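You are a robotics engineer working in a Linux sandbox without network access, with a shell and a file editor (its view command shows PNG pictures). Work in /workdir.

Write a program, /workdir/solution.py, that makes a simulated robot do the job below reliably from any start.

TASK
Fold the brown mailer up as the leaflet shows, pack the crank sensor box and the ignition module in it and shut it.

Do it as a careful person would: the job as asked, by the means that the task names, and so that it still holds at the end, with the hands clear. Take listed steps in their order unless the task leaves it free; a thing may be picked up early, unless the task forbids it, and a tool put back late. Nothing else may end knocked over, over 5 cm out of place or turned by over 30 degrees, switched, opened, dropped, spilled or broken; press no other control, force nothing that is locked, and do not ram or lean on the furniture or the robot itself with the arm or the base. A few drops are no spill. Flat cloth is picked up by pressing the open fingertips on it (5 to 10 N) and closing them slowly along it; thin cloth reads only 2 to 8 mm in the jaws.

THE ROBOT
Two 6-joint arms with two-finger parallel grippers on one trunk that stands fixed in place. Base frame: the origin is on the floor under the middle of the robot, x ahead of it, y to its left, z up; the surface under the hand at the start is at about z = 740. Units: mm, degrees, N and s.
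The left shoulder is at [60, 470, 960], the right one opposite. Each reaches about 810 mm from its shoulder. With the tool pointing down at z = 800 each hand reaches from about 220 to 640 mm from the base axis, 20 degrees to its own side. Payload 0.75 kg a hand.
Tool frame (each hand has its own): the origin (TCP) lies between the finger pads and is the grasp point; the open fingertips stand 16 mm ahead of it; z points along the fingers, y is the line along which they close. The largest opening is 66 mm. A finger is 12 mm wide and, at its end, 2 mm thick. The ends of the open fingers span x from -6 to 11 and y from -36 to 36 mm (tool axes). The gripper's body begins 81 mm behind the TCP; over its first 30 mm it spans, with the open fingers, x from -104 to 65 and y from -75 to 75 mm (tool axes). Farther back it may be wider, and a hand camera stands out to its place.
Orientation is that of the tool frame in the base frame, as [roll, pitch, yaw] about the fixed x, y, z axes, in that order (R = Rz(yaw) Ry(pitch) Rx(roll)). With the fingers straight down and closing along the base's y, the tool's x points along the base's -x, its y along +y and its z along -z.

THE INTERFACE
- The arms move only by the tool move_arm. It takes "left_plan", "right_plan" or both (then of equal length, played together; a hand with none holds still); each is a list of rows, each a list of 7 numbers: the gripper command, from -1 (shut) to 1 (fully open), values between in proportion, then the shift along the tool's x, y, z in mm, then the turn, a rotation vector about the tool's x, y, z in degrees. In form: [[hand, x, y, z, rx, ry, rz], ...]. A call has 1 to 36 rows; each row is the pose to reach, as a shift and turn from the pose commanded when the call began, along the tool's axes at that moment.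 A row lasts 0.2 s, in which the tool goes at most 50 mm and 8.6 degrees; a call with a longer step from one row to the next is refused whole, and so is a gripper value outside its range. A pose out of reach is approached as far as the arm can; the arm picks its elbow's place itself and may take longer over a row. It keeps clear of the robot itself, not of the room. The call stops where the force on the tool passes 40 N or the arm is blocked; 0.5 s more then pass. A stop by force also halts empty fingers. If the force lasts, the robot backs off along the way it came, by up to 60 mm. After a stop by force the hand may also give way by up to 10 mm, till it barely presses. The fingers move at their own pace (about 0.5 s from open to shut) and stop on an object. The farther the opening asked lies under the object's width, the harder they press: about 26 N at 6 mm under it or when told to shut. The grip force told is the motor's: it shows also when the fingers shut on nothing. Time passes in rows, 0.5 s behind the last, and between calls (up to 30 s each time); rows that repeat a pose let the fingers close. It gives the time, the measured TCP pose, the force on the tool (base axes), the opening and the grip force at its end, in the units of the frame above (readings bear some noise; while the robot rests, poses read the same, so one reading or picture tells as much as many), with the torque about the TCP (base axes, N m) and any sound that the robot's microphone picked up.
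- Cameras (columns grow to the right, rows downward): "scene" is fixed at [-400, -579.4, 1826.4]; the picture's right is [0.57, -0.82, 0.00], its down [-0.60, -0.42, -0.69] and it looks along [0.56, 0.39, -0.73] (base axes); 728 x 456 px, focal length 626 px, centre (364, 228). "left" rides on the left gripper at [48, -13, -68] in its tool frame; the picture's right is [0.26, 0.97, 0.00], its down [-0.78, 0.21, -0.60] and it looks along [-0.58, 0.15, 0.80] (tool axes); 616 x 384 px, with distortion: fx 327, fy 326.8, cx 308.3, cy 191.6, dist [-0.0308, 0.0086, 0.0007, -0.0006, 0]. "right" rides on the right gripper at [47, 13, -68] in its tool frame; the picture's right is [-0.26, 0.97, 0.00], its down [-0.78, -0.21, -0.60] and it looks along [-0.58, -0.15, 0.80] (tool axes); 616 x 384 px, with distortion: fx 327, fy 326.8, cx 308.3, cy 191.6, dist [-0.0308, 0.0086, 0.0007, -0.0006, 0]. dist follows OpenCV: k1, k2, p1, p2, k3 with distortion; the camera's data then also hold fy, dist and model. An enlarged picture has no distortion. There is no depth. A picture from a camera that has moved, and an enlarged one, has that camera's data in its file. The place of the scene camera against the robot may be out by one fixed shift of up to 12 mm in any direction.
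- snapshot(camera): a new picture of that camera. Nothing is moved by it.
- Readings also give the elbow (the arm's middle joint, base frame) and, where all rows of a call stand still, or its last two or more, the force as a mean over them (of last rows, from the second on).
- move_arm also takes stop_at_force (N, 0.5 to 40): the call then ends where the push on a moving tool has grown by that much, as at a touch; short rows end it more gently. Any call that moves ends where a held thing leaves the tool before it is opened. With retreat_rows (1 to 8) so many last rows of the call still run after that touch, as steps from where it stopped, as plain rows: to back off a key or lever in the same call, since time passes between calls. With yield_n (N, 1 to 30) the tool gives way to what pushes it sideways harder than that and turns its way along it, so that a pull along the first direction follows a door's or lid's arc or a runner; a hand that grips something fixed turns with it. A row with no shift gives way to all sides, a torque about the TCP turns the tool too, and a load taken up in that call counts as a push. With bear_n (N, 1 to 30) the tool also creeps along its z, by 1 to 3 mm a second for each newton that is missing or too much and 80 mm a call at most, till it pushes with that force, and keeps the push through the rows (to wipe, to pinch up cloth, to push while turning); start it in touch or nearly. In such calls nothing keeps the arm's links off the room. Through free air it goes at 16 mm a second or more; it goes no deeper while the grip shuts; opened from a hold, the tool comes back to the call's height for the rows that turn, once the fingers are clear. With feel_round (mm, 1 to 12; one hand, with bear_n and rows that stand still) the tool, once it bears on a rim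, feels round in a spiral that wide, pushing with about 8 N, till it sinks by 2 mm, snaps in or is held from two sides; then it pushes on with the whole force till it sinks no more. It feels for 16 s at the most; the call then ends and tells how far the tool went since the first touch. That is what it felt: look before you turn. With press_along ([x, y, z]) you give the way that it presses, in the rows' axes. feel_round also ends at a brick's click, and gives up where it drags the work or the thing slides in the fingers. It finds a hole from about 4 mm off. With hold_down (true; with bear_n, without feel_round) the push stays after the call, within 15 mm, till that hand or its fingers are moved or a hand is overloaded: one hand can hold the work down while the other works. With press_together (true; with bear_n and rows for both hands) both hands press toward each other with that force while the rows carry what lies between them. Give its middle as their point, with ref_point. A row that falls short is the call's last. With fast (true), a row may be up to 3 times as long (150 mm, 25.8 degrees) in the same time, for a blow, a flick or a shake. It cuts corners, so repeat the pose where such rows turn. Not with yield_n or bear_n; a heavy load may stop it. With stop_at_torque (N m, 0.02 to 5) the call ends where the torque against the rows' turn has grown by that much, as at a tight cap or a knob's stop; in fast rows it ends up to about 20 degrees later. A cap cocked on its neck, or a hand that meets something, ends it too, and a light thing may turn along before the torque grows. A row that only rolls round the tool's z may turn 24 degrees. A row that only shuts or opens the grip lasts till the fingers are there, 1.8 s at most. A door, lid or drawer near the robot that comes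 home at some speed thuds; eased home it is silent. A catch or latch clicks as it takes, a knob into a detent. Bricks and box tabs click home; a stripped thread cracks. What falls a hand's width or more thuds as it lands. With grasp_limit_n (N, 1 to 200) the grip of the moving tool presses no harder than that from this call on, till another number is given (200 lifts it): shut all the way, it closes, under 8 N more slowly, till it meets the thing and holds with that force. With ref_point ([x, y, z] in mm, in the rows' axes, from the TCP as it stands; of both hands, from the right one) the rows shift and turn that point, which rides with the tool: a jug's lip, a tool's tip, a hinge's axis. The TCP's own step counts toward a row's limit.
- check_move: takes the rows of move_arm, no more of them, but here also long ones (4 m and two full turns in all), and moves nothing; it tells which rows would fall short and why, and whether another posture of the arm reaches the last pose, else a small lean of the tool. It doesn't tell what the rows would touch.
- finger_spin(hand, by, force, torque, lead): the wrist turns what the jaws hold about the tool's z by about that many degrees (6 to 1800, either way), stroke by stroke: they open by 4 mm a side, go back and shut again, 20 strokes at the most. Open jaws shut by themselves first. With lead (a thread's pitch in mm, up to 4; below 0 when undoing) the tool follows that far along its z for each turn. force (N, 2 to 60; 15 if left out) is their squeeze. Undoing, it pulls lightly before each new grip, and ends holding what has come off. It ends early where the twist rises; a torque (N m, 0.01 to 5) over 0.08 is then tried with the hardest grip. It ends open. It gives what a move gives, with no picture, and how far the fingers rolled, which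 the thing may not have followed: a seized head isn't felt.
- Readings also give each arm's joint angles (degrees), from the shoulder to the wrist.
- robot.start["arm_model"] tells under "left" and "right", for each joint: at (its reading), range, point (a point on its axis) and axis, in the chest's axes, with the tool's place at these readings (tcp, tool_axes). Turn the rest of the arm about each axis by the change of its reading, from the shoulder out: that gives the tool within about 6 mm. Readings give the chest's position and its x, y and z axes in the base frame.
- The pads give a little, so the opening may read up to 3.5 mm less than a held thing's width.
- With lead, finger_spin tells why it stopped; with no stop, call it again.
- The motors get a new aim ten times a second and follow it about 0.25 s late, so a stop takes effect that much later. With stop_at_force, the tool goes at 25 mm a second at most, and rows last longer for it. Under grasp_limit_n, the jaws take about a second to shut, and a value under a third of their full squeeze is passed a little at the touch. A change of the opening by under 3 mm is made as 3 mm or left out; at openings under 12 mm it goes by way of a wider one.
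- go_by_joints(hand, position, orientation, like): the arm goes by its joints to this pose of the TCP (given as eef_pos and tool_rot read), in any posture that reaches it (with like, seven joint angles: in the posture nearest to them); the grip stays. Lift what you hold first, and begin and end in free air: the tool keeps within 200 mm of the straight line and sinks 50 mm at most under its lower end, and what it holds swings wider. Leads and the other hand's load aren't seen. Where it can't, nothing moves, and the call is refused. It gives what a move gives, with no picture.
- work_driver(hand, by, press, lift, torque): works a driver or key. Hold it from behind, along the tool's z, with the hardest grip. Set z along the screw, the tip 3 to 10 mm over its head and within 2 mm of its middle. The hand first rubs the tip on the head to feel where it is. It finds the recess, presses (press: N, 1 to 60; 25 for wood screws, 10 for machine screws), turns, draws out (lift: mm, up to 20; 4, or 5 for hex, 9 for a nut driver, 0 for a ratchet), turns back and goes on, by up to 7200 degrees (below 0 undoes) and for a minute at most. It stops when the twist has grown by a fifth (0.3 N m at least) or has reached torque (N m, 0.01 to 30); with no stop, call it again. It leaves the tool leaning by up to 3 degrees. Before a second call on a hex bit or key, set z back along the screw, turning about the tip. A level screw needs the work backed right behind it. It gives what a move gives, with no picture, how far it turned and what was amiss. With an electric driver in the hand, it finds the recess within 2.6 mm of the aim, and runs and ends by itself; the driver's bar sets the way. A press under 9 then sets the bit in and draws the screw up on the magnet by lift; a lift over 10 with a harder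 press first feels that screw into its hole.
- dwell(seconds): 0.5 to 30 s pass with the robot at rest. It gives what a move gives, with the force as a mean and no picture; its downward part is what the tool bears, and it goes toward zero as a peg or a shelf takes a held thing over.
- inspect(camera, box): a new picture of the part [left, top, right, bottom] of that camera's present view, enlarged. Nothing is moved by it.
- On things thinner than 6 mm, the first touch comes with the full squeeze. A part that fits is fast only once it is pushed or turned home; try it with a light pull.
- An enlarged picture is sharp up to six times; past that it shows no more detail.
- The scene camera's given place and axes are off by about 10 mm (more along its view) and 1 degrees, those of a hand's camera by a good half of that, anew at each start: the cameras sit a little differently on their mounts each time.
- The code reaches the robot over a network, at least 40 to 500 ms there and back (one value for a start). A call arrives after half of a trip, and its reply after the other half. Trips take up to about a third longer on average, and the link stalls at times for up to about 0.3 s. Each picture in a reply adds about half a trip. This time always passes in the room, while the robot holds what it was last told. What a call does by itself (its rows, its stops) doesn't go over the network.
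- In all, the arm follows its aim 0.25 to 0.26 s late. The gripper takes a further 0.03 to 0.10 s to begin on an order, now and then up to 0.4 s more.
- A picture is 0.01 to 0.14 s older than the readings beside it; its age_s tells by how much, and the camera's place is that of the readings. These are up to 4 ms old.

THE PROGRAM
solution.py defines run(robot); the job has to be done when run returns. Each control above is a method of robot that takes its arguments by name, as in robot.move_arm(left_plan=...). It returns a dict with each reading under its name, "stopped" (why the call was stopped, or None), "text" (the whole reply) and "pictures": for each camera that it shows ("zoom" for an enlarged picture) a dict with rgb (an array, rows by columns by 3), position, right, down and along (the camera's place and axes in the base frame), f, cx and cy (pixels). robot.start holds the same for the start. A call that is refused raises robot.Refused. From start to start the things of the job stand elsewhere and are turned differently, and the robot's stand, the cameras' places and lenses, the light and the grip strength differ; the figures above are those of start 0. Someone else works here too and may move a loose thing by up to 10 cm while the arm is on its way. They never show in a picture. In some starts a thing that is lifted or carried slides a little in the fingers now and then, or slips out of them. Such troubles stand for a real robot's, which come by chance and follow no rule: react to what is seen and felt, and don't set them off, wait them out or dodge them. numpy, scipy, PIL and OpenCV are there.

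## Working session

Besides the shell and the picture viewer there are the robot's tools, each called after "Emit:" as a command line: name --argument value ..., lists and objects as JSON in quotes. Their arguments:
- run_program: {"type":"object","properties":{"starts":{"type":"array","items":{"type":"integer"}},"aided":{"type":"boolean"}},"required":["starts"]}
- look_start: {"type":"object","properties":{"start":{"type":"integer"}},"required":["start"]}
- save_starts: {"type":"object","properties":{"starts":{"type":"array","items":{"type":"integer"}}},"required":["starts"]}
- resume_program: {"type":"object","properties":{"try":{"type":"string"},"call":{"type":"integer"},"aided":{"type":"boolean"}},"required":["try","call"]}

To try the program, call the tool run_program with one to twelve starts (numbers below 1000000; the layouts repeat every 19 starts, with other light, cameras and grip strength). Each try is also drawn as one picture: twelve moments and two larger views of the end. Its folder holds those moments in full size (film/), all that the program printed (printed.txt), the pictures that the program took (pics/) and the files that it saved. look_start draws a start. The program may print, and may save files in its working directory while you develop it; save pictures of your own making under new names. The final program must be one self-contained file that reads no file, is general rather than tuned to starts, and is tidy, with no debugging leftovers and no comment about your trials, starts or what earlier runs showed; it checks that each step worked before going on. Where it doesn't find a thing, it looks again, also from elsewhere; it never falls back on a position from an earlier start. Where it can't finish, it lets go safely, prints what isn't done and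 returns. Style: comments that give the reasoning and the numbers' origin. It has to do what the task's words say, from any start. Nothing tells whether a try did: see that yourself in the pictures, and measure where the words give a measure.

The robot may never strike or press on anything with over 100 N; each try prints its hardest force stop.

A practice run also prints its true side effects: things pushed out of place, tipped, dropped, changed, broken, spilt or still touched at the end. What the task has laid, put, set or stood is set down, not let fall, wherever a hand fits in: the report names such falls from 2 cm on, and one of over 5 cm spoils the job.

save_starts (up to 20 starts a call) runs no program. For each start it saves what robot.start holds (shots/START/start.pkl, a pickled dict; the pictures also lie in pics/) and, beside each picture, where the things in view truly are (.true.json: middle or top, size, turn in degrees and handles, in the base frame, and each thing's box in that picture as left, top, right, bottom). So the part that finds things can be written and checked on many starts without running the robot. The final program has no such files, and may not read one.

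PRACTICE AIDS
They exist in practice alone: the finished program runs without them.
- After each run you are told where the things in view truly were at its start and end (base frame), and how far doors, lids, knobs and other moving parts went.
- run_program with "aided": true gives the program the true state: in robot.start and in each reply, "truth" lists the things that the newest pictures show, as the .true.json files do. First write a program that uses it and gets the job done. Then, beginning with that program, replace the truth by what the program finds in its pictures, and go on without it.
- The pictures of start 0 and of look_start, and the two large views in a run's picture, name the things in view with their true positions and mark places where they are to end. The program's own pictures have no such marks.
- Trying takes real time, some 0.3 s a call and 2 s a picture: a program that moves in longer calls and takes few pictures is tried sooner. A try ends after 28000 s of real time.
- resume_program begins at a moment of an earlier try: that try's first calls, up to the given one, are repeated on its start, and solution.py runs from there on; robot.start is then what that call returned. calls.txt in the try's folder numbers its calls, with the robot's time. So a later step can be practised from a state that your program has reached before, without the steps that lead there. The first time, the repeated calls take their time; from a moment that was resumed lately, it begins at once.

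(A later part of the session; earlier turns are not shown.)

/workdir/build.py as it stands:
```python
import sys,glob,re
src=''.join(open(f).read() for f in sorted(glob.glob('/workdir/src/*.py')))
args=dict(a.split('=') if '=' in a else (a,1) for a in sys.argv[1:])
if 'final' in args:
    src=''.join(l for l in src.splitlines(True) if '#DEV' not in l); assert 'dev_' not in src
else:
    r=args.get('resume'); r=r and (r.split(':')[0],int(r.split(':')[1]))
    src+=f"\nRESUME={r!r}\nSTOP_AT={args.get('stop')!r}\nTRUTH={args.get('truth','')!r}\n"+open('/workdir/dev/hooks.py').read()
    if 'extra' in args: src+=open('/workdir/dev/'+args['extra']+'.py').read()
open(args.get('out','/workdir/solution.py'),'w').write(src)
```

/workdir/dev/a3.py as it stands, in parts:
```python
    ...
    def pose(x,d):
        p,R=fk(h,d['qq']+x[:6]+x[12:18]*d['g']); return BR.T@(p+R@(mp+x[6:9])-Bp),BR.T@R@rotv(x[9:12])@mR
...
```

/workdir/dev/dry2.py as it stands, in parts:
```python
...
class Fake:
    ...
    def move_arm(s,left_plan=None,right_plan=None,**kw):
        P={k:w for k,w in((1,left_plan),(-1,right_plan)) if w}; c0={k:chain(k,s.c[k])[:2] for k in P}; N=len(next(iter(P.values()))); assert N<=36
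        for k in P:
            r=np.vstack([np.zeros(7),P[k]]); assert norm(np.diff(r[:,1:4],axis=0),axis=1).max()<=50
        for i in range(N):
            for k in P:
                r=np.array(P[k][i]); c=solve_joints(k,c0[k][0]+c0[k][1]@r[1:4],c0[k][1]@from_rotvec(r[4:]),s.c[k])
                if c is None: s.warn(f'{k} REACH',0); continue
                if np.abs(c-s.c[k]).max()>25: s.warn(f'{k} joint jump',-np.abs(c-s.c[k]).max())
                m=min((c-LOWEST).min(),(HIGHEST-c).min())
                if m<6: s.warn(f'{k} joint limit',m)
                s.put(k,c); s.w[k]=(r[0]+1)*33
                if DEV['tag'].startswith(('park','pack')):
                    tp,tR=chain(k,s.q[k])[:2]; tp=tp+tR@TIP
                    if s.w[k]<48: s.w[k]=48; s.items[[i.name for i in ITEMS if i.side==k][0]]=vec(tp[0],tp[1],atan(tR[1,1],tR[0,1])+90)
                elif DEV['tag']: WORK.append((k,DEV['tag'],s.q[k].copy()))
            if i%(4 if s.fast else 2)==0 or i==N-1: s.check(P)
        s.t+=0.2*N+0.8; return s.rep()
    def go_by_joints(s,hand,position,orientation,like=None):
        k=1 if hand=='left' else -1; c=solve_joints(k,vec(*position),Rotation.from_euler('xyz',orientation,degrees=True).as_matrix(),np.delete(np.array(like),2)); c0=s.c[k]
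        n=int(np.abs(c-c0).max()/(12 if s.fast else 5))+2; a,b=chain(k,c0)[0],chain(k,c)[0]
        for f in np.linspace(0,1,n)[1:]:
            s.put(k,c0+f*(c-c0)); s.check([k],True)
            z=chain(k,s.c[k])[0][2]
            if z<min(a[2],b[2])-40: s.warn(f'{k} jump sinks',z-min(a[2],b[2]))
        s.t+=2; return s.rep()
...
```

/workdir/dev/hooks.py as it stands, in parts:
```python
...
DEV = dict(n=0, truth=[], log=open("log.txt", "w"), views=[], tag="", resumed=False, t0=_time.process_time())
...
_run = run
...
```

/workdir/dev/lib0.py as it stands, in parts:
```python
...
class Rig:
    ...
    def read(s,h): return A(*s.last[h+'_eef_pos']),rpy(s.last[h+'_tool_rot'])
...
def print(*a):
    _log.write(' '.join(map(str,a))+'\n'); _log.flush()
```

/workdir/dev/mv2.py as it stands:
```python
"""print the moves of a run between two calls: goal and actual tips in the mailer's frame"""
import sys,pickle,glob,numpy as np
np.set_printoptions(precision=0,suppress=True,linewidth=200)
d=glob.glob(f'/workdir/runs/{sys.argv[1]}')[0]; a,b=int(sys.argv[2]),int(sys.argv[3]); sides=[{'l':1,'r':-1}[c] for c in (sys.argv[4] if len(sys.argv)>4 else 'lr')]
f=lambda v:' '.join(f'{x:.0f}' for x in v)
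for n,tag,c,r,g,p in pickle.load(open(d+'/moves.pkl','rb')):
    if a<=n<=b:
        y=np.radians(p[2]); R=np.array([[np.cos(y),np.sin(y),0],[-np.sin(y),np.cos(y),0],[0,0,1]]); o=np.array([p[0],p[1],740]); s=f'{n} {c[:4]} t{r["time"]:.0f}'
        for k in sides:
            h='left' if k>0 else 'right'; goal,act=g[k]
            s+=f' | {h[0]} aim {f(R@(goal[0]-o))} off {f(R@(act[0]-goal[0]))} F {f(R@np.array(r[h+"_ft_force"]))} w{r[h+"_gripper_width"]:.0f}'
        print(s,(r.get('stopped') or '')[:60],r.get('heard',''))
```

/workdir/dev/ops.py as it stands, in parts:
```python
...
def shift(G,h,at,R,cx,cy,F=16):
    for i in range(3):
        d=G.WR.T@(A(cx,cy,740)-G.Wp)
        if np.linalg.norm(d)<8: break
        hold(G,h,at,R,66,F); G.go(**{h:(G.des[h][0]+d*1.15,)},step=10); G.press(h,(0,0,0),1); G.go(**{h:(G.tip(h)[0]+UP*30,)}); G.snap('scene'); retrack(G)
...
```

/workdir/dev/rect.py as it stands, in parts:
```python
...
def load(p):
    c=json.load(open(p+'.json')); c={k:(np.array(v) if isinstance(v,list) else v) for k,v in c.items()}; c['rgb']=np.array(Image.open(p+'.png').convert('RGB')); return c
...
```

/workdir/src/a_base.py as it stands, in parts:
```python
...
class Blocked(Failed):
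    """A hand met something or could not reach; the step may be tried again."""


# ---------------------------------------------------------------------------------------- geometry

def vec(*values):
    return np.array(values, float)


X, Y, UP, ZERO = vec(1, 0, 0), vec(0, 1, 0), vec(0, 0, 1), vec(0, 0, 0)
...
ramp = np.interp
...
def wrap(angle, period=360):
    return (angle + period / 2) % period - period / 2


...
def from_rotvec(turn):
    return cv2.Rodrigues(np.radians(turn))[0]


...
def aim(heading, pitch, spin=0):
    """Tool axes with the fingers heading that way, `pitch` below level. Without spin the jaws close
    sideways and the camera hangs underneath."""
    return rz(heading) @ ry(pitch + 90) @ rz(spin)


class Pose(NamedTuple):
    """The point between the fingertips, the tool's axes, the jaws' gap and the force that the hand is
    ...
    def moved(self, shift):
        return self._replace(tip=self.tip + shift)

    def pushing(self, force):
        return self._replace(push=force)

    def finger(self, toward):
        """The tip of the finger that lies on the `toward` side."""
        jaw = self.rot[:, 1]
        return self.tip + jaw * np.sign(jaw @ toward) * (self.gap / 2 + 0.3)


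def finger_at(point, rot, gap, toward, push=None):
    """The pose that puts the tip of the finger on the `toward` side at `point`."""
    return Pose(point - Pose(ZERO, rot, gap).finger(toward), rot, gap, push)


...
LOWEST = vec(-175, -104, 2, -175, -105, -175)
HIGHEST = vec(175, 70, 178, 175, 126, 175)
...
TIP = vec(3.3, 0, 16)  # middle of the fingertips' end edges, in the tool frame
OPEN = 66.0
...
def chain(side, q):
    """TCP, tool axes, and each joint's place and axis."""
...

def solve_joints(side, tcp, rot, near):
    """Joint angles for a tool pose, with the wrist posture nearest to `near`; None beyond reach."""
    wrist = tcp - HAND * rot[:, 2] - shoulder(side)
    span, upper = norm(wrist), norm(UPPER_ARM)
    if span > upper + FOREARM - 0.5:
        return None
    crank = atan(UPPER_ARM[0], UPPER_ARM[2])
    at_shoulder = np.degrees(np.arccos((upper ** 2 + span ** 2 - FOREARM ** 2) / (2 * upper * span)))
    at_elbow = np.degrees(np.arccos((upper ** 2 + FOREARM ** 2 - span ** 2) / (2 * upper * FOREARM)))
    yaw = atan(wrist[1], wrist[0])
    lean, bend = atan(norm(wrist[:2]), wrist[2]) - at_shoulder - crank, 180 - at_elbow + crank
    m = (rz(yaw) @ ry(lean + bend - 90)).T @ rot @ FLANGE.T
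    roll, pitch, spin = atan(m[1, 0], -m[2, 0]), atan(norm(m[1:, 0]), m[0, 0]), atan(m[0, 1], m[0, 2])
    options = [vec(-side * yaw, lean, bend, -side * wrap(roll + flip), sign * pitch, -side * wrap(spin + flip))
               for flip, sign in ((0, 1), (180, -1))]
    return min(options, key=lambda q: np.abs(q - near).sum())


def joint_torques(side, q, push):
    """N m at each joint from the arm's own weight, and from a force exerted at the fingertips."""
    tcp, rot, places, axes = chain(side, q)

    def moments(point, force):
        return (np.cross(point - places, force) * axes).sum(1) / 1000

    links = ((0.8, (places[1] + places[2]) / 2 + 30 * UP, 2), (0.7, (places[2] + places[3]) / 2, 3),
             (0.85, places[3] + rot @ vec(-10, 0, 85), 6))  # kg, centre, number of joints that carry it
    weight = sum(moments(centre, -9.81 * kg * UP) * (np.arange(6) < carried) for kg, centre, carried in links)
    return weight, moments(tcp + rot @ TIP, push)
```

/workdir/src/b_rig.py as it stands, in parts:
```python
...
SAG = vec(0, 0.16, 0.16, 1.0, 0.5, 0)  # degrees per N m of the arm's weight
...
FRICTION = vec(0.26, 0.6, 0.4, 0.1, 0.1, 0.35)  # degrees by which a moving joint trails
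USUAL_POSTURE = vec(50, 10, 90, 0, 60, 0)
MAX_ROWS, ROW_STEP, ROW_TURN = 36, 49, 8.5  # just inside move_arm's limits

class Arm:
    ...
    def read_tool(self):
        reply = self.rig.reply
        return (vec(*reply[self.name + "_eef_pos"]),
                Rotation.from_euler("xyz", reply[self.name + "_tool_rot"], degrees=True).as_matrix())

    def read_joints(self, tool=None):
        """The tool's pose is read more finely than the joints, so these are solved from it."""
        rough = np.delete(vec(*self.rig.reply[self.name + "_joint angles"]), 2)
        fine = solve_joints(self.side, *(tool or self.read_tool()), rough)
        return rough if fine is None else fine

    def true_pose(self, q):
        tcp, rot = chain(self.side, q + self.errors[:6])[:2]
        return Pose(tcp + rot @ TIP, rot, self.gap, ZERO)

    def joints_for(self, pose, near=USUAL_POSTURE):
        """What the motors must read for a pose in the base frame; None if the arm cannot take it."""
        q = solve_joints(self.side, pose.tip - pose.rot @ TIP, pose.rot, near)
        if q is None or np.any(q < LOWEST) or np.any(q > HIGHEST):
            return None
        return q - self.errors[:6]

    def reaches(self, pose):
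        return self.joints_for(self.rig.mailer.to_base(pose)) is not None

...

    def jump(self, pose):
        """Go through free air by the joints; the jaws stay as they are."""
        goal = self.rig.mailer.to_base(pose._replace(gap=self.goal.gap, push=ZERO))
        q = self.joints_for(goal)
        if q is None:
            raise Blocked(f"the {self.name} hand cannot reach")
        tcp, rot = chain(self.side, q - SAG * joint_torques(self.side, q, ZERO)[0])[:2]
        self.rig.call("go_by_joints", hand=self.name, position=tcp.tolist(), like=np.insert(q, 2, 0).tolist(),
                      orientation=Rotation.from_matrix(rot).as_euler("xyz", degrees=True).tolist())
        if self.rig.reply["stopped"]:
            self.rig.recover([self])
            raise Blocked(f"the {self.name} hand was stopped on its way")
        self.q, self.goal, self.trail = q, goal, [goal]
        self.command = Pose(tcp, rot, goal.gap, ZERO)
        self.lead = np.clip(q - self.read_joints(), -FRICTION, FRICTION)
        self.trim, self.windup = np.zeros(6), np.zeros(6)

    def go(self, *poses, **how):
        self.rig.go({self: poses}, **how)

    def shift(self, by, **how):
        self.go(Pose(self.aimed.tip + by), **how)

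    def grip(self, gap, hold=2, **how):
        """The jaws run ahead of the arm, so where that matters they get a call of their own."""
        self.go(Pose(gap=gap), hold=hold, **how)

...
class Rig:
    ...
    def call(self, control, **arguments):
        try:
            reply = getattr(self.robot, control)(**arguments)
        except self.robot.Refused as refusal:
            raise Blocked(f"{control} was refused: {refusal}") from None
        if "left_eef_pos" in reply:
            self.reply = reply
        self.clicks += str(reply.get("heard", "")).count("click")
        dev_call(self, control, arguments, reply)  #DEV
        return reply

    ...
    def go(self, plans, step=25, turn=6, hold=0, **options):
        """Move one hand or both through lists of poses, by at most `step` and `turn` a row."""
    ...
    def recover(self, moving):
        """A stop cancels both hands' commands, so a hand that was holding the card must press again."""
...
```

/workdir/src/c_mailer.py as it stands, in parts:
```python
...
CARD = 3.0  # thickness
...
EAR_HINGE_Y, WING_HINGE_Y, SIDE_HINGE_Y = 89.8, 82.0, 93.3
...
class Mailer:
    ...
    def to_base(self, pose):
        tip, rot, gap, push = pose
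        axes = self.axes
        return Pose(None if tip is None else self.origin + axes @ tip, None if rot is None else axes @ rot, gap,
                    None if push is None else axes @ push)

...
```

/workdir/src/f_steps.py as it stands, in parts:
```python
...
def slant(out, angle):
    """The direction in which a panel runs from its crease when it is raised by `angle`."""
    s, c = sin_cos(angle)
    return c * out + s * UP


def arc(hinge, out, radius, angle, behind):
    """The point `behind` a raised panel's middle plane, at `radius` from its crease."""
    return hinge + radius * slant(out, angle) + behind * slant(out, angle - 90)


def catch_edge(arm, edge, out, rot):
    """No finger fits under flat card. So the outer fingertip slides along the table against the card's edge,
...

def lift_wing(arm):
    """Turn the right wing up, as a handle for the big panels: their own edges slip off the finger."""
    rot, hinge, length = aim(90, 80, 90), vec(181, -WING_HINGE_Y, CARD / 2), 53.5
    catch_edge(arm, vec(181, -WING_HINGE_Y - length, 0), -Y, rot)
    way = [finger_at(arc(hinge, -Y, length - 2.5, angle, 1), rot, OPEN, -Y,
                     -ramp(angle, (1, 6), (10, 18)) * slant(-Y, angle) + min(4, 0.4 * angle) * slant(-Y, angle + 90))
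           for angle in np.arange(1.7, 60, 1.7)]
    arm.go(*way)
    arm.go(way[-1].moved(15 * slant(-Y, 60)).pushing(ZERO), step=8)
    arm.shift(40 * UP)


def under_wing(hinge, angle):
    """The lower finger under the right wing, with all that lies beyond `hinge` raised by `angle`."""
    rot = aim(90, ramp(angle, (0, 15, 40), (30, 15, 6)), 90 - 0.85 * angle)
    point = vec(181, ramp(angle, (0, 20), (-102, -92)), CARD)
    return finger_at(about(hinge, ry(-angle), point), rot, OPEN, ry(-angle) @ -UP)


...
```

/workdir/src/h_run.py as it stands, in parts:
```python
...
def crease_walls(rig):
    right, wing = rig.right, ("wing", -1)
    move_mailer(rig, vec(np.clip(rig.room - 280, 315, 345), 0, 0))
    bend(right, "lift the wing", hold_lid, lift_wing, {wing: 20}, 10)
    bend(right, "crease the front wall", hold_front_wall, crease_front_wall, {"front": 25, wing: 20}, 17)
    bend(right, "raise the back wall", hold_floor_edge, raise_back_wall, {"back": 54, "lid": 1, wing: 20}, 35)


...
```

```bash
cd /workdir; python3 dev/mv2.py 053_start12 125 196; echo; python3 dev/mv2.py 053_start8 136 171
```

```text
126 go_b t158 | l aim 175 32 5 off 0 0 1 F 2 -2 26 w66 | r aim -11 -213 210 off 190 103 -118 F -7 -3 -0 w66  
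127 move t159 | l aim 175 32 5 off 0 -0 1 F 3 -2 25 w66 | r aim 181 -112 15 off -0 2 4 F -0 -0 1 w66  
128 move t160 | l aim 175 32 5 off 0 -0 1 F 1 -2 25 w66 | r aim 181 -112 15 off 1 1 0 F -0 -0 1 w66  
129 move t162 | l aim 175 32 5 off 0 -0 1 F 2 -1 25 w66 | r aim 181 -112 15 off -1 -0 -1 F -0 -0 1 w66  
130 move t162 | l aim 175 32 5 off -0 -0 1 F 2 -2 24 w66 | r aim 181 -112 15 off -1 -0 -2 F -1 -2 1 w66  
131 move t165 | l aim 175 32 5 off -0 0 1 F -1 2 28 w66 | r aim 181 -101 6 off -1 -1 1 F -8 -14 0 w66  
132 move t172 | l aim 175 32 5 off 0 1 1 F -1 2 27 w66 | r aim 181 -81 47 off -0 -11 -11 F -9 -19 8 w66  
133 move t173 | l aim 175 32 5 off 1 1 0 F -0 3 29 w66 | r aim 181 -76 51 off 1 -15 -16 F -11 -18 9 w66  
134 move t174 | l aim 175 32 5 off 0 1 1 F -3 4 29 w66 | r aim 181 -83 64 off -3 -2 -7 F 8 5 -1 w66  
135 move t175 | l aim 175 32 5 off 0 1 1 F -2 2 29 w66 | r aim 181 -83 104 off -1 -2 -7 F 1 2 -1 w66  
136 go_b t178 | l aim 175 32 5 off 0 1 1 F -2 4 28 w66 | r aim 181 -83 104 off -188 -131 105 F 3 2 1 w66  
138 go_b t180 | l aim 175 30 5 off 0 1 1 F -2 1 30 w66 | r aim -11 -216 210 off 191 106 -118 F -6 -3 -1 w66  
139 move t181 | l aim 175 30 5 off 0 1 1 F -1 2 30 w66 | r aim 181 -112 15 off 1 -1 5 F 0 1 2 w66  
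140 move t182 | l aim 175 30 5 off 0 1 1 F -1 2 30 w66 | r aim 181 -112 15 off 1 0 0 F 1 0 2 w66  
141 move t185 | l aim 175 30 5 off 1 1 1 F -1 3 30 w66 | r aim 181 -101 6 off -2 3 -0 F -1 -9 1 w66  
142 move t192 | l aim 175 30 5 off 1 2 1 F -2 3 31 w66 | r aim 181 -81 47 off -27 27 -17 F -7 -7 1 w66  
143 move t193 | l aim 175 30 5 off 1 2 1 F -2 3 30 w66 | r aim 181 -76 51 off -26 22 -20 F -8 -7 -1 w66  
144 move t194 | l aim 175 30 5 off 1 2 1 F -2 3 30 w66 | r aim 181 -83 64 off 3 -4 -8 F 7 5 -2 w66  
145 move t195 | l aim 175 30 5 off 1 2 1 F -2 3 30 w66 | r aim 181 -83 104 off 2 -6 -7 F 1 1 -2 w66  
146 go_b t198 | l aim 175 30 5 off 1 2 1 F -3 3 30 w66 | r aim 181 -83 104 off -188 -131 105 F 3 2 1 w66  
148 move t199 | l aim 174 29 5 off 2 -0 2 F -1 1 0 w66 | r aim -10 -216 210 off 2 0 -1 F 3 3 -0 w66  
149 move t204 | l aim 150 59 120 off 2 -1 -2 F 4 -3 -2 w66 | r aim -10 -216 210 off 2 0 -1 F 2 2 -0 w66  
150 go_b t205 | l aim 150 59 120 off -156 155 88 F 3 -2 -0 w66 | r aim -10 -216 210 off 2 1 -1 F 3 1 0 w66  
151 go_b t207 | l aim -10 215 210 off -61 -215 -106 F -2 5 -0 w66 | r aim -10 -216 210 off 2 0 -1 F 4 2 1 w66  
152 move t209 | l aim -88 0 14 off 1 -0 2 F 0 0 0 w66 | r aim -10 -216 210 off 2 0 -1 F 3 2 1 w66  
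153 move t210 | l aim -88 0 14 off -1 1 -1 F -2 5 0 w66 | r aim -10 -216 210 off 2 0 -1 F 4 2 0 w66  
154 move t211 | l aim -88 0 14 off -0 -1 -0 F -2 1 -1 w66 | r aim -10 -216 210 off 2 0 -1 F 3 2 -0 w66  
155 move t212 | l aim -88 0 14 off -0 -1 -0 F 3 -4 -1 w66 | r aim -10 -216 210 off 2 0 -1 F 4 2 1 w66  
156 move t213 | l aim -88 0 5 off -1 1 -3 F -1 2 16 w66 | r aim -10 -216 210 off 2 0 -1 F 2 2 -1 w66  
157 go_b t214 | l aim -88 0 5 off -1 1 -3 F -1 3 16 w66 | r aim -10 -216 210 off 2 0 -1 F 3 3 -0 w66  
159 go_b t216 | l aim -88 0 5 off -1 1 -3 F -1 2 14 w66 | r aim -10 -215 210 off 189 61 -100 F -5 -1 1 w66  
160 move t218 | l aim -88 0 5 off -1 1 -3 F -2 2 14 w66 | r aim 181 -132 38 off -0 1 2 F -4 -1 2 w66  
161 move t219 | l aim -88 0 5 off -1 1 -3 F -1 2 14 w66 | r aim 181 -132 38 off 1 1 1 F -4 0 1 w66  
162 move t220 | l aim -88 0 5 off -1 1 -3 F -1 2 14 w66 | r aim 181 -132 38 off -0 -0 0 F 1 2 0 w66  
163 move t222 | l aim -88 0 5 off -1 1 -3 F -1 2 14 w66 | r aim 181 -85 31 off -1 1 1 F -4 -1 2 w66  
164 move t226 | l aim -88 0 5 off -0 1 -3 F -0 1 16 w66 | r aim 0 -90 239 off 1 -1 -0 F 2 2 -2 w66  
165 move t229 | l aim -88 0 5 off -0 1 -3 F -2 1 13 w66 | r aim 142 -86 140 off 1 -0 1 F -4 -1 2 w66  
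166 move t230 | l aim -88 0 5 off -0 -0 -3 F 1 -1 -2 w66 | r aim 142 -86 140 off 2 -0 0 F -4 -1 0 w66  
167 move t234 | l aim -70 0 100 off 1 2 -2 F -0 -1 -1 w66 | r aim 142 -86 140 off 2 -0 0 F -4 -1 1 w66  
168 go_b t236 | l aim -70 0 100 off 61 212 108 F 3 -2 0 w66 | r aim 142 -86 140 off 2 -0 0 F -4 -1 2 w66  
169 move t239 | l aim -10 215 210 off 1 -2 -2 F 3 -2 0 w66 | r aim 181 -85 32 off 2 -2 3 F -5 -2 3 w66  
170 move t240 | l aim -10 215 210 off 1 -2 -2 F 2 -1 -0 w66 | r aim 181 -145 32 off 0 2 1 F 4 3 0 w66  
171 move t241 | l aim -10 215 210 off 1 -2 -2 F 2 -2 0 w66 | r aim 181 -145 92 off 1 -1 -4 F 4 1 -3 w66  
172 go_b t243 | l aim -10 215 210 off 1 -2 -2 F 2 -2 -0 w66 | r aim 181 -145 92 off -188 -68 116 F 3 2 -0 w66  
174 go_b t245 | l aim -32 230 210 off 1 -2 -2 F 2 -1 0 w66 | r aim -3 -199 210 off -10 -15 53 F -0 -0 -1 w66  
176 go_b t247 | l aim -32 229 210 off -39 -228 -105 F -2 5 -0 w66 | r aim -10 -216 270 off -2 1 -6 F 1 1 -2 w66  
177 move t249 | l aim -88 0 14 off 1 -1 1 F 1 -1 1 w66 | r aim -10 -216 270 off -2 1 -6 F -0 0 -2 w66  
178 move t250 | l aim -88 0 14 off 0 0 -0 F 1 -0 1 w66 | r aim -10 -216 270 off -2 1 -6 F 0 0 -1 w66  
179 move t252 | l aim -88 0 5 off -1 2 -3 F 0 1 14 w66 | r aim -10 -216 270 off -2 1 -6 F 0 0 -2 w66  
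180 go_b t252 | l aim -88 0 5 off -1 2 -3 F -0 1 14 w65 | r aim -10 -216 270 off 1 4 -54 F -1 1 2 w66  
182 go_b t255 | l aim -88 0 5 off -1 2 -3 F -0 1 15 w65 | r aim -10 -215 210 off 188 62 -100 F -3 -1 2 w66  
183 move t256 | l aim -88 0 5 off -1 2 -3 F 0 2 13 w65 | r aim 181 -132 38 off 1 -1 1 F -3 -0 1 w66  
184 move t257 | l aim -88 0 5 off -1 2 -3 F 1 1 15 w65 | r aim 181 -132 38 off 1 0 0 F 0 1 1 w66  
185 move t259 | l aim -88 0 5 off -1 2 -3 F 0 3 16 w65 | r aim 181 -85 31 off -0 1 1 F -4 -1 2 w66  
186 move t264 | l aim -88 0 5 off -1 2 -3 F 1 2 16 w65 | r aim 0 -90 239 off 1 -0 -1 F 3 2 -2 w66  
187 move t267 | l aim -88 0 5 off -1 2 -3 F -1 1 15 w65 | r aim 142 -86 140 off 1 1 2 F -3 -1 1 w66  
188 move t268 | l aim -88 0 5 off -1 1 -2 F 1 -0 -1 w66 | r aim 142 -86 140 off 1 0 2 F -2 -1 1 w66  
189 move t271 | l aim -70 0 100 off -2 1 -1 F -0 -0 -1 w66 | r aim 142 -86 140 off 1 0 2 F -3 -1 1 w66  
190 go_b t273 | l aim -70 0 100 off 61 213 108 F 4 -3 1 w66 | r aim 142 -86 140 off 1 0 2 F -2 -2 0 w66  
191 move t275 | l aim -10 215 210 off 1 -2 -2 F 3 -2 0 w66 | r aim 181 -85 32 off 1 -0 3 F -5 -3 4 w66  
192 move t277 | l aim -10 215 210 off 1 -2 -2 F 3 -2 -1 w66 | r aim 181 -145 32 off 0 3 1 F 3 2 -1 w66  
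193 move t278 | l aim -10 215 210 off 1 -2 -2 F 3 -1 -0 w66 | r aim 181 -145 92 off 1 1 -2 F 3 1 -1 w66  
194 go_b t280 | l aim -10 215 210 off 1 -2 -2 F 1 -3 1 w66 | r aim 181 -145 92 off -188 -68 117 F 2 2 0 w66  
196 go_b t282 | l aim -22 238 210 off 1 -2 -2 F 2 -1 -0 w66 | r aim -2 -191 210 off -10 -22 54 F 1 1 -2 w66  

137 go_b t174 | l aim 172 32 5 off -2 -0 2 F 1 -0 28 w66 | r aim -14 -212 210 off 193 102 -119 F -5 -3 0 w66  
138 move t175 | l aim 172 32 5 off -2 -0 2 F -0 -0 27 w66 | r aim 181 -112 15 off -1 1 3 F 0 -0 1 w66  
139 move t176 | l aim 172 32 5 off -2 -0 2 F 0 0 27 w66 | r aim 181 -112 15 off -1 0 -1 F -5 -3 0 w66  
140 move t177 | l aim 172 32 5 off -2 -0 2 F -0 -0 27 w66 | r aim 181 -112 15 off 1 1 -1 F 3 2 -1 w66  
141 move t178 | l aim 172 32 5 off -2 -0 2 F -0 0 27 w66 | r aim 181 -112 15 off -2 -1 -3 F 3 3 -1 w66  
142 move t180 | l aim 172 32 5 off -2 -0 2 F 0 3 31 w66 | r aim 181 -101 6 off -1 1 -1 F -2 -11 0 w66  
143 move t187 | l aim 172 32 5 off -2 1 1 F 0 1 29 w66 | r aim 181 -81 47 off 0 -6 -7 F -7 -16 8 w66  
144 move t189 | l aim 172 32 5 off -2 1 1 F -1 0 28 w66 | r aim 181 -76 51 off 0 -11 -10 F -7 -17 8 w66  
145 move t190 | l aim 172 32 5 off -2 1 1 F -2 2 28 w66 | r aim 181 -83 64 off -3 -1 -4 F 6 5 -2 w66  
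146 move t191 | l aim 172 32 5 off -2 1 1 F -1 0 27 w66 | r aim 181 -83 104 off -2 -2 -6 F 0 -0 -2 w66  
147 go_b t193 | l aim 172 32 5 off -2 1 1 F -2 2 28 w66 | r aim 181 -83 104 off -187 -131 105 F 3 2 1 w66  
149 move t195 | l aim 172 31 5 off 1 -1 5 F -0 -0 -1 w66 | r aim -11 -215 210 off 3 1 -1 F 2 2 1 w66  
150 move t199 | l aim 147 61 120 off -1 -0 -2 F 4 -4 -1 w66 | r aim -11 -215 210 off 3 1 -1 F 3 2 0 w66  
151 go_b t201 | l aim 147 61 120 off -155 152 88 F 3 -1 -0 w66 | r aim -11 -215 210 off 3 1 -1 F 3 2 0 w66  
152 go_b t202 | l aim -10 215 210 off -60 -213 -105 F -2 4 1 w66 | r aim -11 -215 210 off 3 1 -1 F 3 2 1 w66  
153 move t204 | l aim -88 -0 14 off 2 -0 2 F 1 -1 1 w66 | r aim -11 -215 210 off 3 1 -1 F 2 2 -0 w66  
154 move t205 | l aim -88 -0 14 off -0 1 -0 F -0 -0 2 w66 | r aim -11 -215 210 off 3 1 -1 F 3 2 0 w66  
155 move t206 | l aim -88 -0 5 off -1 0 -0 F 1 2 18 w66 | r aim -11 -215 210 off 3 1 -1 F 3 2 0 w66  
156 go_b t207 | l aim -88 -0 5 off -1 0 -0 F 0 4 17 w66 | r aim -11 -215 210 off 3 1 -1 F 2 2 0 w66  
158 go_b t210 | l aim -89 -1 5 off -1 0 -0 F -1 4 16 w66 | r aim -10 -216 210 off 188 63 -100 F -4 -1 1 w66  
159 move t211 | l aim -89 -1 5 off -1 0 -0 F -0 4 16 w66 | r aim 181 -132 38 off 0 0 2 F -4 -1 1 w66  
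160 move t212 | l aim -89 -1 5 off -1 0 -0 F -1 4 16 w66 | r aim 181 -132 38 off -0 0 0 F -3 -2 1 w66  
161 move t214 | l aim -89 -1 5 off -1 0 -0 F -1 3 16 w66 | r aim 181 -85 31 off 0 -1 -1 F -3 -2 3 w66  
162 move t219 | l aim -89 -1 5 off -1 0 0 F 0 3 17 w66 | r aim 0 -90 239 off 8 -3 -2 F 4 -1 -1 w66  
163 move t222 | l aim -89 -1 5 off -1 0 -0 F -0 3 16 w66 | r aim 142 -86 140 off 1 0 1 F -4 -1 1 w66  
164 move t222 | l aim -89 -1 5 off 0 -2 2 F -1 1 -1 w66 | r aim 142 -86 140 off 2 0 0 F -4 -1 1 w66  
165 move t226 | l aim -71 -1 100 off -1 -1 -3 F 0 -0 -2 w66 | r aim 142 -86 140 off 2 0 0 F -3 -1 2 w66  
166 go_b t227 | l aim -71 -1 100 off 61 213 108 F 2 -2 -0 w66 | r aim 142 -86 140 off 2 0 0 F -3 -1 1 w66  
167 move t230 | l aim -10 215 210 off 0 -2 -1 F 3 -2 0 w66 | r aim 181 -85 32 off -0 -2 1 F -3 -1 2 w66  
168 move t231 | l aim -10 215 210 off 0 -2 -1 F 2 -3 1 w66 | r aim 181 -145 32 off -2 3 -2 F 4 3 -1 w66  
169 move t232 | l aim -10 215 210 off 0 -2 -1 F 3 -3 0 w66 | r aim 181 -145 92 off -1 0 -3 F 3 1 -2 w66  
170 go_b t234 | l aim -10 215 210 off 0 -2 -1 F 2 -2 1 w66 | r aim 181 -145 92 off -187 -68 117 F 2 2 0 w66  
```

```bash
cd /workdir; cat > /tmp/j.py <<'E'
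import pickle,numpy as np,sys
np.set_printoptions(precision=0,suppress=True,linewidth=200)
exec(open('/workdir/src/a_base.py').read())
for run,a,b in (('053_start0',273,303),('053_start8',268,286)):
    for n,tag,c,r,g,p in pickle.load(open(f'/workdir/runs/{run}/moves.pkl','rb')):
        if a<=n<=b:
            q=np.delete(np.array(r['right_joint angles']),2)
            print(run[-2:],n,c[:4],q,np.array(r['right_eef_pos']),p, round(r['time'],1))
E
python3 /tmp/j.py; grep -n "" runs/053_start0/calls.txt | sed -n '290,296p' | cut -c1-400
```

```text
t0 273 move [  14.   34.  110.   89.   68. -138.] [ 438. -185.  873.] [394.  -2.  -0.] 528.8
t0 274 go_b [ 36.  11.  96.   4.  71. -52.] [ 384. -220.  959.] [394.  -2.  -0.] 531.6
t0 275 move [ 36.  10.  95.   3.  72. -51.] [ 386. -218.  966.] [394.  -2.  -0.] 533.0
t0 277 go_b [ 21.  21. 133. -89. -49.  34.] [ 335. -200.  832.] [394.  -3.  -1.] 537.6
t0 278 move [ 26.  35. 128. -78. -49.  24.] [ 332. -172.  767.] [394.  -3.  -1.] 539.2
t0 279 move [ 26.  35. 128. -77. -49.  23.] [ 335. -171.  768.] [394.  -3.  -1.] 540.6
t0 280 move [ 26.  35. 128. -77. -49.  23.] [ 335. -172.  769.] [394.  -3.  -1.] 541.9
t0 281 move [ 26.  35. 128. -78. -49.  24.] [ 333. -173.  768.] [394.  -3.  -1.] 543.3
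t0 282 move [ 34.  42. 110. -80. -43.  38.] [381. -95. 763.] [394.  -3.  -1.] 547.8
t0 283 move [ 30.  40. 124. -70. -56.  21.] [ 335. -132.  771.] [394.  -3.  -1.] 550.8
t0 284 move [ 35.  42. 117. -68. -52.  25.] [345. -90. 770.] [394.  -3.  -1.] 553.0
t0 285 move [ 37.  43. 115. -66. -51.  26.] [344. -75. 767.] [394.  -3.  -1.] 554.9
t0 286 dwel [ 37.  43. 115. -66. -51.  26.] [344. -75. 767.] [394.  -3.  -1.] 560.0
t0 287 move [ 21.  39. 127. -77. -58.  18.] [ 344. -183.  771.] [394.  -3.  -1.] 563.2
t0 288 move [ 18.  30. 120. -91. -58.  37.] [ 392. -188.  837.] [394.  -3.  -1.] 565.0
t0 289 go_b [ 36.  10.  96.   3.  71. -51.] [ 386. -221.  965.] [394.  -3.  -1.] 568.7
t0 290 move [ 36.  10.  96.   4.  71. -51.] [ 385. -218.  966.] [394.  -3.  -1.] 570.1
t0 292 go_b [ 21.  21. 133. -90. -49.  34.] [ 335. -201.  832.] [394.  -3.  -0.] 575.0
t0 293 move [ 19.  44. 103. -98. -51.  45.] [ 450. -174.  767.] [394.  -3.  -0.] 577.7
t0 294 move [ 32.  44. 105. -86. -44.  43.] [404. -93. 761.] [394.  -3.  -0.] 582.1
t0 295 move [ 22.  48. 100. -88. -55.  40.] [ 445. -134.  770.] [394.  -3.  -0.] 585.1
t0 296 move [ 28.  49.  97. -85. -52.  42.] [439. -91. 769.] [394.  -3.  -0.] 587.3
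t0 297 move [ 30.  50.  95. -84. -51.  44.] [442. -75. 768.] [394.  -3.  -0.] 589.9
t0 298 dwel [ 30.  50.  95. -84. -51.  44.] [442. -75. 768.] [394.  -3.  -0.] 594.9
t0 299 move [ 16.  46. 107. -91. -58.  35.] [ 436. -185.  767.] [394.  -3.  -0.] 598.0
t0 300 move [ 17.  30. 121. -91. -58.  37.] [ 391. -190.  836.] [394.  -3.  -0.] 599.8
t0 301 move [ 17.  30. 121. -91. -58.  37.] [ 390. -190.  836.] [394.  -3.  -0.] 601.6
t0 302 move [ 17.  30. 121. -91. -58.  37.] [ 390. -190.  836.] [394.  -3.  -0.] 606.1
t0 303 go_b [ 17.  30. 121. -91. -58.  37.] [ 390. -190.  836.] [394.  -3.  -0.] 608.3
t8 268 move [ 15.  32. 116. -90. -59.  40.] [ 431. -197.  845.] [413.  -2.   0.] 423.8
t8 269 go_b [ 32.  13.  92.   9.  73. -55.] [ 404. -219.  962.] [413.  -2.   0.] 427.2
t8 270 move [ 33.  13.  91.   9.  73. -56.] [ 403. -216.  967.] [413.  -2.   0.] 428.2
t8 272 go_b [  18.   23.  128.   90.   52. -142.] [ 372. -205.  844.] [414.  -2.   1.] 431.4
t8 273 move [  17.   46.   97.   82.   54. -131.] [ 487. -177.  782.] [414.  -2.   1.] 433.4
t8 274 move [  16.   46.   97.   82.   54. -131.] [ 487. -177.  780.] [414.  -2.   1.] 434.4
t8 275 move [  16.   46.   97.   82.   54. -131.] [ 488. -179.  780.] [414.  -2.   1.] 435.4
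t8 276 move [  16.   46.   97.   82.   53. -131.] [ 488. -180.  779.] [414.  -2.   1.] 436.4
t8 277 move [  28.   46.   99.   93.   46. -133.] [ 444. -101.  772.] [414.  -2.   1.] 440.4
t8 278 move [  20.   50.   94.   92.   57. -137.] [ 485. -141.  781.] [414.  -2.   1.] 443.0
t8 279 move [  25.   51.   91.   95.   54. -134.] [480. -99. 781.] [414.  -2.   1.] 444.8
t8 280 move [  26.   52.   90.   96.   53. -133.] [484. -88. 781.] [414.  -2.   1.] 446.4
t8 281 dwel [  26.   52.   90.   96.   53. -133.] [484. -88. 781.] [414.  -2.   1.] 451.0
t8 282 move [  13.   48.  100.   90.   61. -142.] [ 478. -191.  778.] [414.  -2.   1.] 453.8
t8 283 move [  14.   32.  115.   90.   60. -140.] [ 433. -197.  846.] [414.  -2.   1.] 455.2
t8 284 go_b [ 32.  14.  91.   9.  73. -56.] [ 406. -218.  962.] [414.  -2.   1.] 457.6
t8 285 move [ 32.  14.  90.   9.  74. -56.] [ 407. -216.  968.] [414.  -2.   1.] 458.6
290:290 570.1 s move_arm
291:291 570.6 s snapshot
292:292 575.0 s go_by_joints
293:293 577.7 s move_arm
294:294 582.1 s move_arm
295:295 585.1 s move_arm
296:296 587.3 s move_arm
```

```bash
cd /workdir; cat > /tmp/flip.py <<'E'
import sys
sys.argv=['x']
__name__='x'
exec(open('/workdir/dev/dry2.py').read())
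g=Fake.go_by_joints
def gj(s,hand,position,orientation,like=None):
    if like[5]<15: print(s.id,DEV['tag'],hand,np.array(like).round())
    return g(s,hand,position,orientation,like)
Fake.go_by_joints=gj; Fake.check=lambda *a:None
for st in (12,0,8):
    F=Fake(st,True); DEV.update(n=0,tag='',stopped=False); _run(F)
E
python3 /tmp/flip.py
```

```text
12 raise the back wall left [ 40.  19.   0. 125. -92. -34.  53.]
12 fold the right front ear right [ 20.  23.   0. 130. -91. -50.  34.]
12 fold the right back ear right [ 20.  23.   0. 130. -91. -50.  34.]
12 fold the left front ear left [ 20.  23.   0. 130. -91. -50.  34.]
12 fold the left back ear left [ 20.  23.   0. 130. -91. -50.  34.]
12 fold the tuck flap right [ 62.  11.   0. 122. 114. -23.  -1.]
12 fold the right wing left [ 62.  11.   0. 122. 114. -23.  -1.]
0 raise the back wall left [ 44.  17.   0. 130. -85. -32.  49.]
0 fold the right front ear right [ 21.  22.   0. 133. -89. -50.  32.]
0 fold the right back ear right [ 21.  22.   0. 133. -89. -50.  32.]
0 fold the left front ear left [ 21.  22.   0. 133. -89. -50.  32.]
0 fold the left back ear left [ 21.  22.   0. 133. -89. -50.  32.]
0 fold the tuck flap right [ 64.  10.   0. 124. 113. -24.   1.]
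0 fold the right wing left [ 64.  10.   0. 124. 113. -24.   1.]
8 raise the back wall left [ 43.  18.   0. 128. -87. -33.  50.]
8 fold the right front ear right [ 20.  23.   0. 130. -91. -50.  34.]
8 fold the right back ear right [ 20.  23.   0. 130. -91. -50.  34.]
8 fold the left front ear left [ 20.  23.   0. 130. -91. -50.  34.]
8 fold the left back ear left [ 20.  23.   0. 130. -91. -50.  34.]
8 fold the tuck flap right [ 62.  11.   0. 122. 114. -23.  -1.]
8 fold the right wing left [ 62.  11.   0. 122. 114. -23.  -1.]
```

```bash
cd /workdir; cp -r src /workdir/dev/src_053; cat > /tmp/ed.py <<'E'
def sub(f,a,b,n=1):
    p='/workdir/'+f; s=open(p).read(); assert s.count(a)>=1,(f,a); assert n!=1 or s.count(a)==1,(f,a,s.count(a)); open(p,'w').write(s.replace(a,b))
def between(f,a,z,b):
    p='/workdir/'+f; s=open(p).read(); i=s.index(a); j=s.index(z,i) if z else len(s); open(p,'w').write(s[:i]+b+s[j:])
E
cp /tmp/ed.py dev/ed.py; cat > /tmp/e1.py <<'E'
exec(open('/workdir/dev/ed.py').read())
sub('src/a_base.py','''def solve_joints(side, tcp, rot, near):
    """Joint angles for a tool pose, with the wrist posture nearest to `near`; None beyond reach."""''','''def solve_joints(side, tcp, rot, near=None):
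    """The postures that give a tool pose: the usual one and that with the wrist flipped, or only the one
    nearer to `near`."""''')
sub('src/a_base.py','''FOREARM - 0.5:
        return None''','''FOREARM - 0.5:
        return []''')
between('src/a_base.py','    options = [vec(-side * yaw','\n\n\ndef joint_torques','''    postures = [vec(-side * yaw, lean, bend, -side * wrap(roll + flip), sign * pitch, -side * wrap(spin + flip))
                for flip, sign in ((0, 1), (180, -1))]
    return postures if near is None else [min(postures, key=lambda q: np.abs(q - near).sum())]''')
sub('src/b_rig.py','USUAL_POSTURE = vec(50, 10, 90, 0, 60, 0)\n','SPARE_RANGE = vec(0, 0, 0, 25, 0, 10)  # degrees that the rolling joints keep in hand where a move begins\n')
sub('src/b_rig.py','''        fine = solve_joints(self.side, *(tool or self.read_tool()), rough)
        return rough if fine is None else fine''','''        return (solve_joints(self.side, *(tool or self.read_tool()), rough) or [rough])[0]''')
between('src/b_rig.py','    def joints_for(','    def reaches','''    def joints_for(self, pose, near=None):
        """What the motors must read for a pose in the base frame; None if the arm cannot take it."""
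        spare = SPARE_RANGE if near is None else 0
        for q in solve_joints(self.side, pose.tip - pose.rot @ TIP, pose.rot, near):
            if np.all((LOWEST + spare < q) & (q < HIGHEST - spare)):
                return q - self.errors[:6]
        return None

''')
between('src/b_rig.py','    def jump(','    def go(self, *poses','''    def jump(self, pose):
        """Go through free air by the joints; the jaws stay as they are."""
        q = self.joints_for(self.rig.mailer.to_base(pose))
        if q is None:
            raise Blocked(f"the {self.name} hand cannot reach")
        try:
            self.turn_joints(q)
        except Refused:  # the swing is too wide for one call
            for between in np.linspace(self.q, q, 4)[1:]:
                self.turn_joints(between)

    def turn_joints(self, q):
        tcp, rot = chain(self.side, q - SAG * joint_torques(self.side, q, ZERO)[0])[:2]
        self.rig.call("go_by_joints", hand=self.name, position=tcp.tolist(), like=np.insert(q, 2, 0).tolist(),
                      orientation=Rotation.from_matrix(rot).as_euler("xyz", degrees=True).tolist())
        if self.rig.reply["stopped"]:
            self.rig.recover([self])
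            self.trail = []
            raise Blocked(f"the {self.name} hand was stopped on its way")
        self.goal = self.true_pose(q)._replace(gap=self.goal.gap)
        self.q = self.read_joints(chain(self.side, q)[:2])  # in the posture that the arm has really taken
        self.command, self.trail = Pose(tcp, rot, self.goal.gap, ZERO), [self.goal]
        self.lead = np.clip(self.q - self.read_joints(), -FRICTION, FRICTION)
        self.trim, self.windup = np.zeros(6), np.zeros(6)

''')
sub('src/b_rig.py','raise Blocked(f"{control} was refused','raise Refused(f"{control} was refused')
sub('src/a_base.py','''may be tried again."""
''','''may be tried again."""


class Refused(Blocked):
    """The robot refused a call, and nothing has moved."""
''')
between('src/f_steps.py','def lift_wing','def under_wing','''def lift_wing(arm):
    """Turn the right wing up, as a handle for the big panels: their own edges slip off the finger. It is bent
    no farther than needed, because its crease has to stay stiff."""
    rot, hinge, length = aim(90, 80, 90), vec(181, -WING_HINGE_Y, CARD / 2), 53.5

    def lifting(angle):  # the steeper the wing, the less friction is needed
        radius = length - ramp(angle, (0, 20, 50), (2.5, 3, 7))
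        push = -ramp(angle, (1, 6, 18, 40), (10, 18, 18, 4)) * slant(-Y, angle)
        return finger_at(arc(hinge, -Y, radius, angle, 1), rot, OPEN, -Y, push + min(4, 0.4 * angle) * slant(-Y, angle + 90))

    catch_edge(arm, vec(181, -WING_HINGE_Y - length, 0), -Y, rot)
    arm.go(*map(lifting, np.arange(1.7, 43, 1.7)), hold=2)
    arm.go(lifting(36).moved(20 * slant(-Y, 36)).pushing(ZERO), step=6)
    arm.shift(50 * UP)


''')
sub('src/h_run.py','lift_wing, {wing: 20}, 10)','lift_wing, {wing: 17}, 5)')
sub('dev/dry2.py',"c=solve_joints(k,c0[k][0]+c0[k][1]@r[1:4],c0[k][1]@from_rotvec(r[4:]),s.c[k])","c=(solve_joints(k,c0[k][0]+c0[k][1]@r[1:4],c0[k][1]@from_rotvec(r[4:]),s.c[k]) or [None])[0]")
sub('dev/dry2.py',"np.delete(np.array(like),2)); c0","np.delete(np.array(like),2))[0]; c0")
E
python3 /tmp/e1.py; grep -n "def pack" -A45 dev/ops.py | head -90
```

```text
295:def pack(G,sd,name,N):
296-    h=HAND[sd]; R=aim(0,76,180); pick(G,h,name,6,N,76,180); p=A(2.5,sd*28,0)
297-    G.go(**{h:[(A(-70,sd*200,110),R),(A(-30,sd*28,100),),(p+UP*85,)]}); G.settle(h); G.go(**{h:(p+UP*20,)},step=12); G.settle(h)
298-    G.go(**{h:(p+UP*8,)},step=4,hold=1); G.st('in',(h,)); G.go(**{h:(None,None,G.last[h+'_gripper_width']+7)},hold=2,grasp_limit_n=200)
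299-    G.go(**{h:[(p+UP*85,),(A(-50,sd*28,110),),(A(-70,sd*220,130),)]}); G.snap('scene'); t=G.truth(G.lastpic).get(name); print(t and (G.WR.T@(A(*t['centre'])-G.Wp),t['yaw'],t['tilt']))
300-def hold_top(G,sd,F=20,x=-18,w=44):
301-    R=aim(-90*sd,42,0); G.jump(HAND[sd],(x,sd*125,130),R); hold(G,HAND[sd],(x,sd*91,64),R,w,F)
302-LH=A(54,0,64.5)
303-def lidpt(phi,s,off=0): f=np.radians(phi); return LH+s*A(-np.cos(f),0,np.sin(f))+off*A(np.sin(f),0,np.cos(f))
304-def flappt(phi,t,r,off=0): return lidpt(phi,104.6)+lidpt(phi-t,r,off)-LH
305-def tuckpose(sd,t,w,y=68,phi=91): return flappt(phi,t,33)+Y*sd*y,rz(sd*I(t,[45,100],[0,13]))@ry(phi-90-t)@aim(-90*sd,0,180),w
306-def tuck(G,sd,top=115):
307-    h=HAND[sd]; P=lambda *a: tuckpose(sd,*a); G.jump(h,P(0,50,170)[0],P(0,50)[1]); G.go(**{h:P(0,50,110)}); G.settle(h); G.go(**{h:P(0,50)}); G.go(**{h:P(0,0)},hold=2); G.st('pinch',(h,))
308-    for seg in((5,10,20,30),(45,60,75,90),(105,top)): G.go(**{h:[P(t,0) for t in seg]},turn=5); G.st(f't{seg[-1]}',(h,))
309-    G.wait(5); G.go(**{h:[P(t,0) for t in(105,90,top*.6)]}); G.go(**{h:P(top*.6,30)},hold=2); G.go(**{h:P(top*.6,30,180)}); G.st('tuck',(h,))
310-def wingpose(sd,e,gap=16):
311-    s,c=np.sin(np.radians(e)),np.cos(np.radians(e)); off=I(e,[-20,0,30,60],[9,9,5,2.5]); R=aim(-90*sd,27,0)
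312-    r=I(e,[60,120],[45,40]); p=A(55-r*s+off*c,sd*(82+r*c+off*s),114); w=max(55-p[0],0)+gap; return p-fin(R,w,-X),R,w
313-def wing(G,sd,top=150):
314-    h=HAND[sd]; P=lambda *a: wingpose(sd,*a); p,R,w=P(-25); G.jump(h,p+A(0,sd*70,20),R); G.go(**{h:(p+Y*sd*30,R,w)}); G.settle(h)
315-    G.go(**{h:[P(e) for e in np.arange(-25,48,12)]},step=7); G.st('w47',(h,)); G.go(**{h:[P(e) for e in np.arange(60,121,15)]},step=10); G.st('w120',(h,)); need(G,G.now(SIDE[sd]+'lid wing',120)>100); G.go(**{h:[P(122,7),P(128,3),P(138,2),P(top,1)]},step=10); G.wait(5); G.st('wtop',(h,))
316-    G.go(**{h:[P(135,1),P(120,2),P(105,6),P(90),P(75)]+[(P(75)[0]+Y*sd*70,)]},step=15); G.st('wing',(h,))
317-def straddle(phi,t,cap=75,r=30,a=35):
318-    lo=flappt(phi,t,r,2); hi=lidpt(phi,104.6-a,2); d=hi-lo; w=np.linalg.norm(d); pitch=min(I(phi,[40,80],[72,55]),90-np.degrees(np.arctan2(d[2],d[0])))
319-    R=aim(0,pitch,90); return lo-fin(R,w,-X),R,w
320-def lidpress(phi,pitch=80,w=66): R=aim(0,pitch,90); return lidpt(phi,69.6,2)-fin(R,w,X),R,w
321-def shut(G,h='right'):
322-    p,R,w=straddle(90,60); G.jump(h,p+A(-40,0,40),R); G.go(**{h:(p+UP*15,R,w)}); G.settle(h)
323-    for seg in([(90,60),(90,75),(88,88),(80,92),(70,95)],[(60,98),(50,102),(42,108),(36,112)],[(32,112),(27,112),(22,110)]):
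324-        G.go(**{h:[straddle(*s) for s in seg]},step=8,hold=1); G.st(str(seg[-1]),(h,))
325-    G.see('enter',(0,0,70),110)
326-    G.go(**{h:lidpress(21)},step=8); G.st('open',(h,)); G.go(**{h:[lidpress(f) for f in(15,10,5,0)]},step=5); G.st('down',(h,)); G.go(**{h:lidpress(-2)+(-12*UP,)}); G.wait(4); G.st('press',(h,)); print(snd(G))
327-    G.go(**{h:lidpress(10)+(Z3,)},step=5); G.go(**{h:(G.des[h][0]+UP*90,)}); G.st('off',(h,))
328-def hold_front(G,sd,F=22):
329-    h=HAND[-sd]; R=aim(0,38,0); G.jump(h,(-60,-sd*120,130),R); G.go(**{h:((-55,sd*35,100),R,40)}); hold(G,h,(-43,sd*35,60),R,40,F)
330-def leave_front(G,sd):
331-    h=HAND[-sd]; unhold(G,h,40); G.go(**{h:((-70,-sd*170,140),)})
332-def hold_front(G,sd,F=22):
333-    h=HAND[-sd]; R=aim(35*sd,42,0); G.jump(h,(-70,-sd*100,140),R); G.go(**{h:((-45,sd*80,100),R,0)}); hold(G,h,(-22,sd*90,63),R,0,F)
334-def leave_front(G,sd):
335-    h=HAND[-sd]; unhold(G,h,20); G.go(**{h:[((-55,sd*70,110),),((-80,-sd*170,140),)]})
336-
337-def need(G,ok): assert ok or type(G.r.r).__name__=='Fake'
338-def hold_front(G,sd,F=22):
339-    h=HAND[-sd]; R=aim(30*sd,48,90*sd); G.jump(h,(-70,-sd*100,140),R); G.go(**{h:((-40,sd*80,100),R,0)}); hold(G,h,(-12,sd*91,63),R,0,F); need(G,G.tip(h)[0][2]>62)
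```

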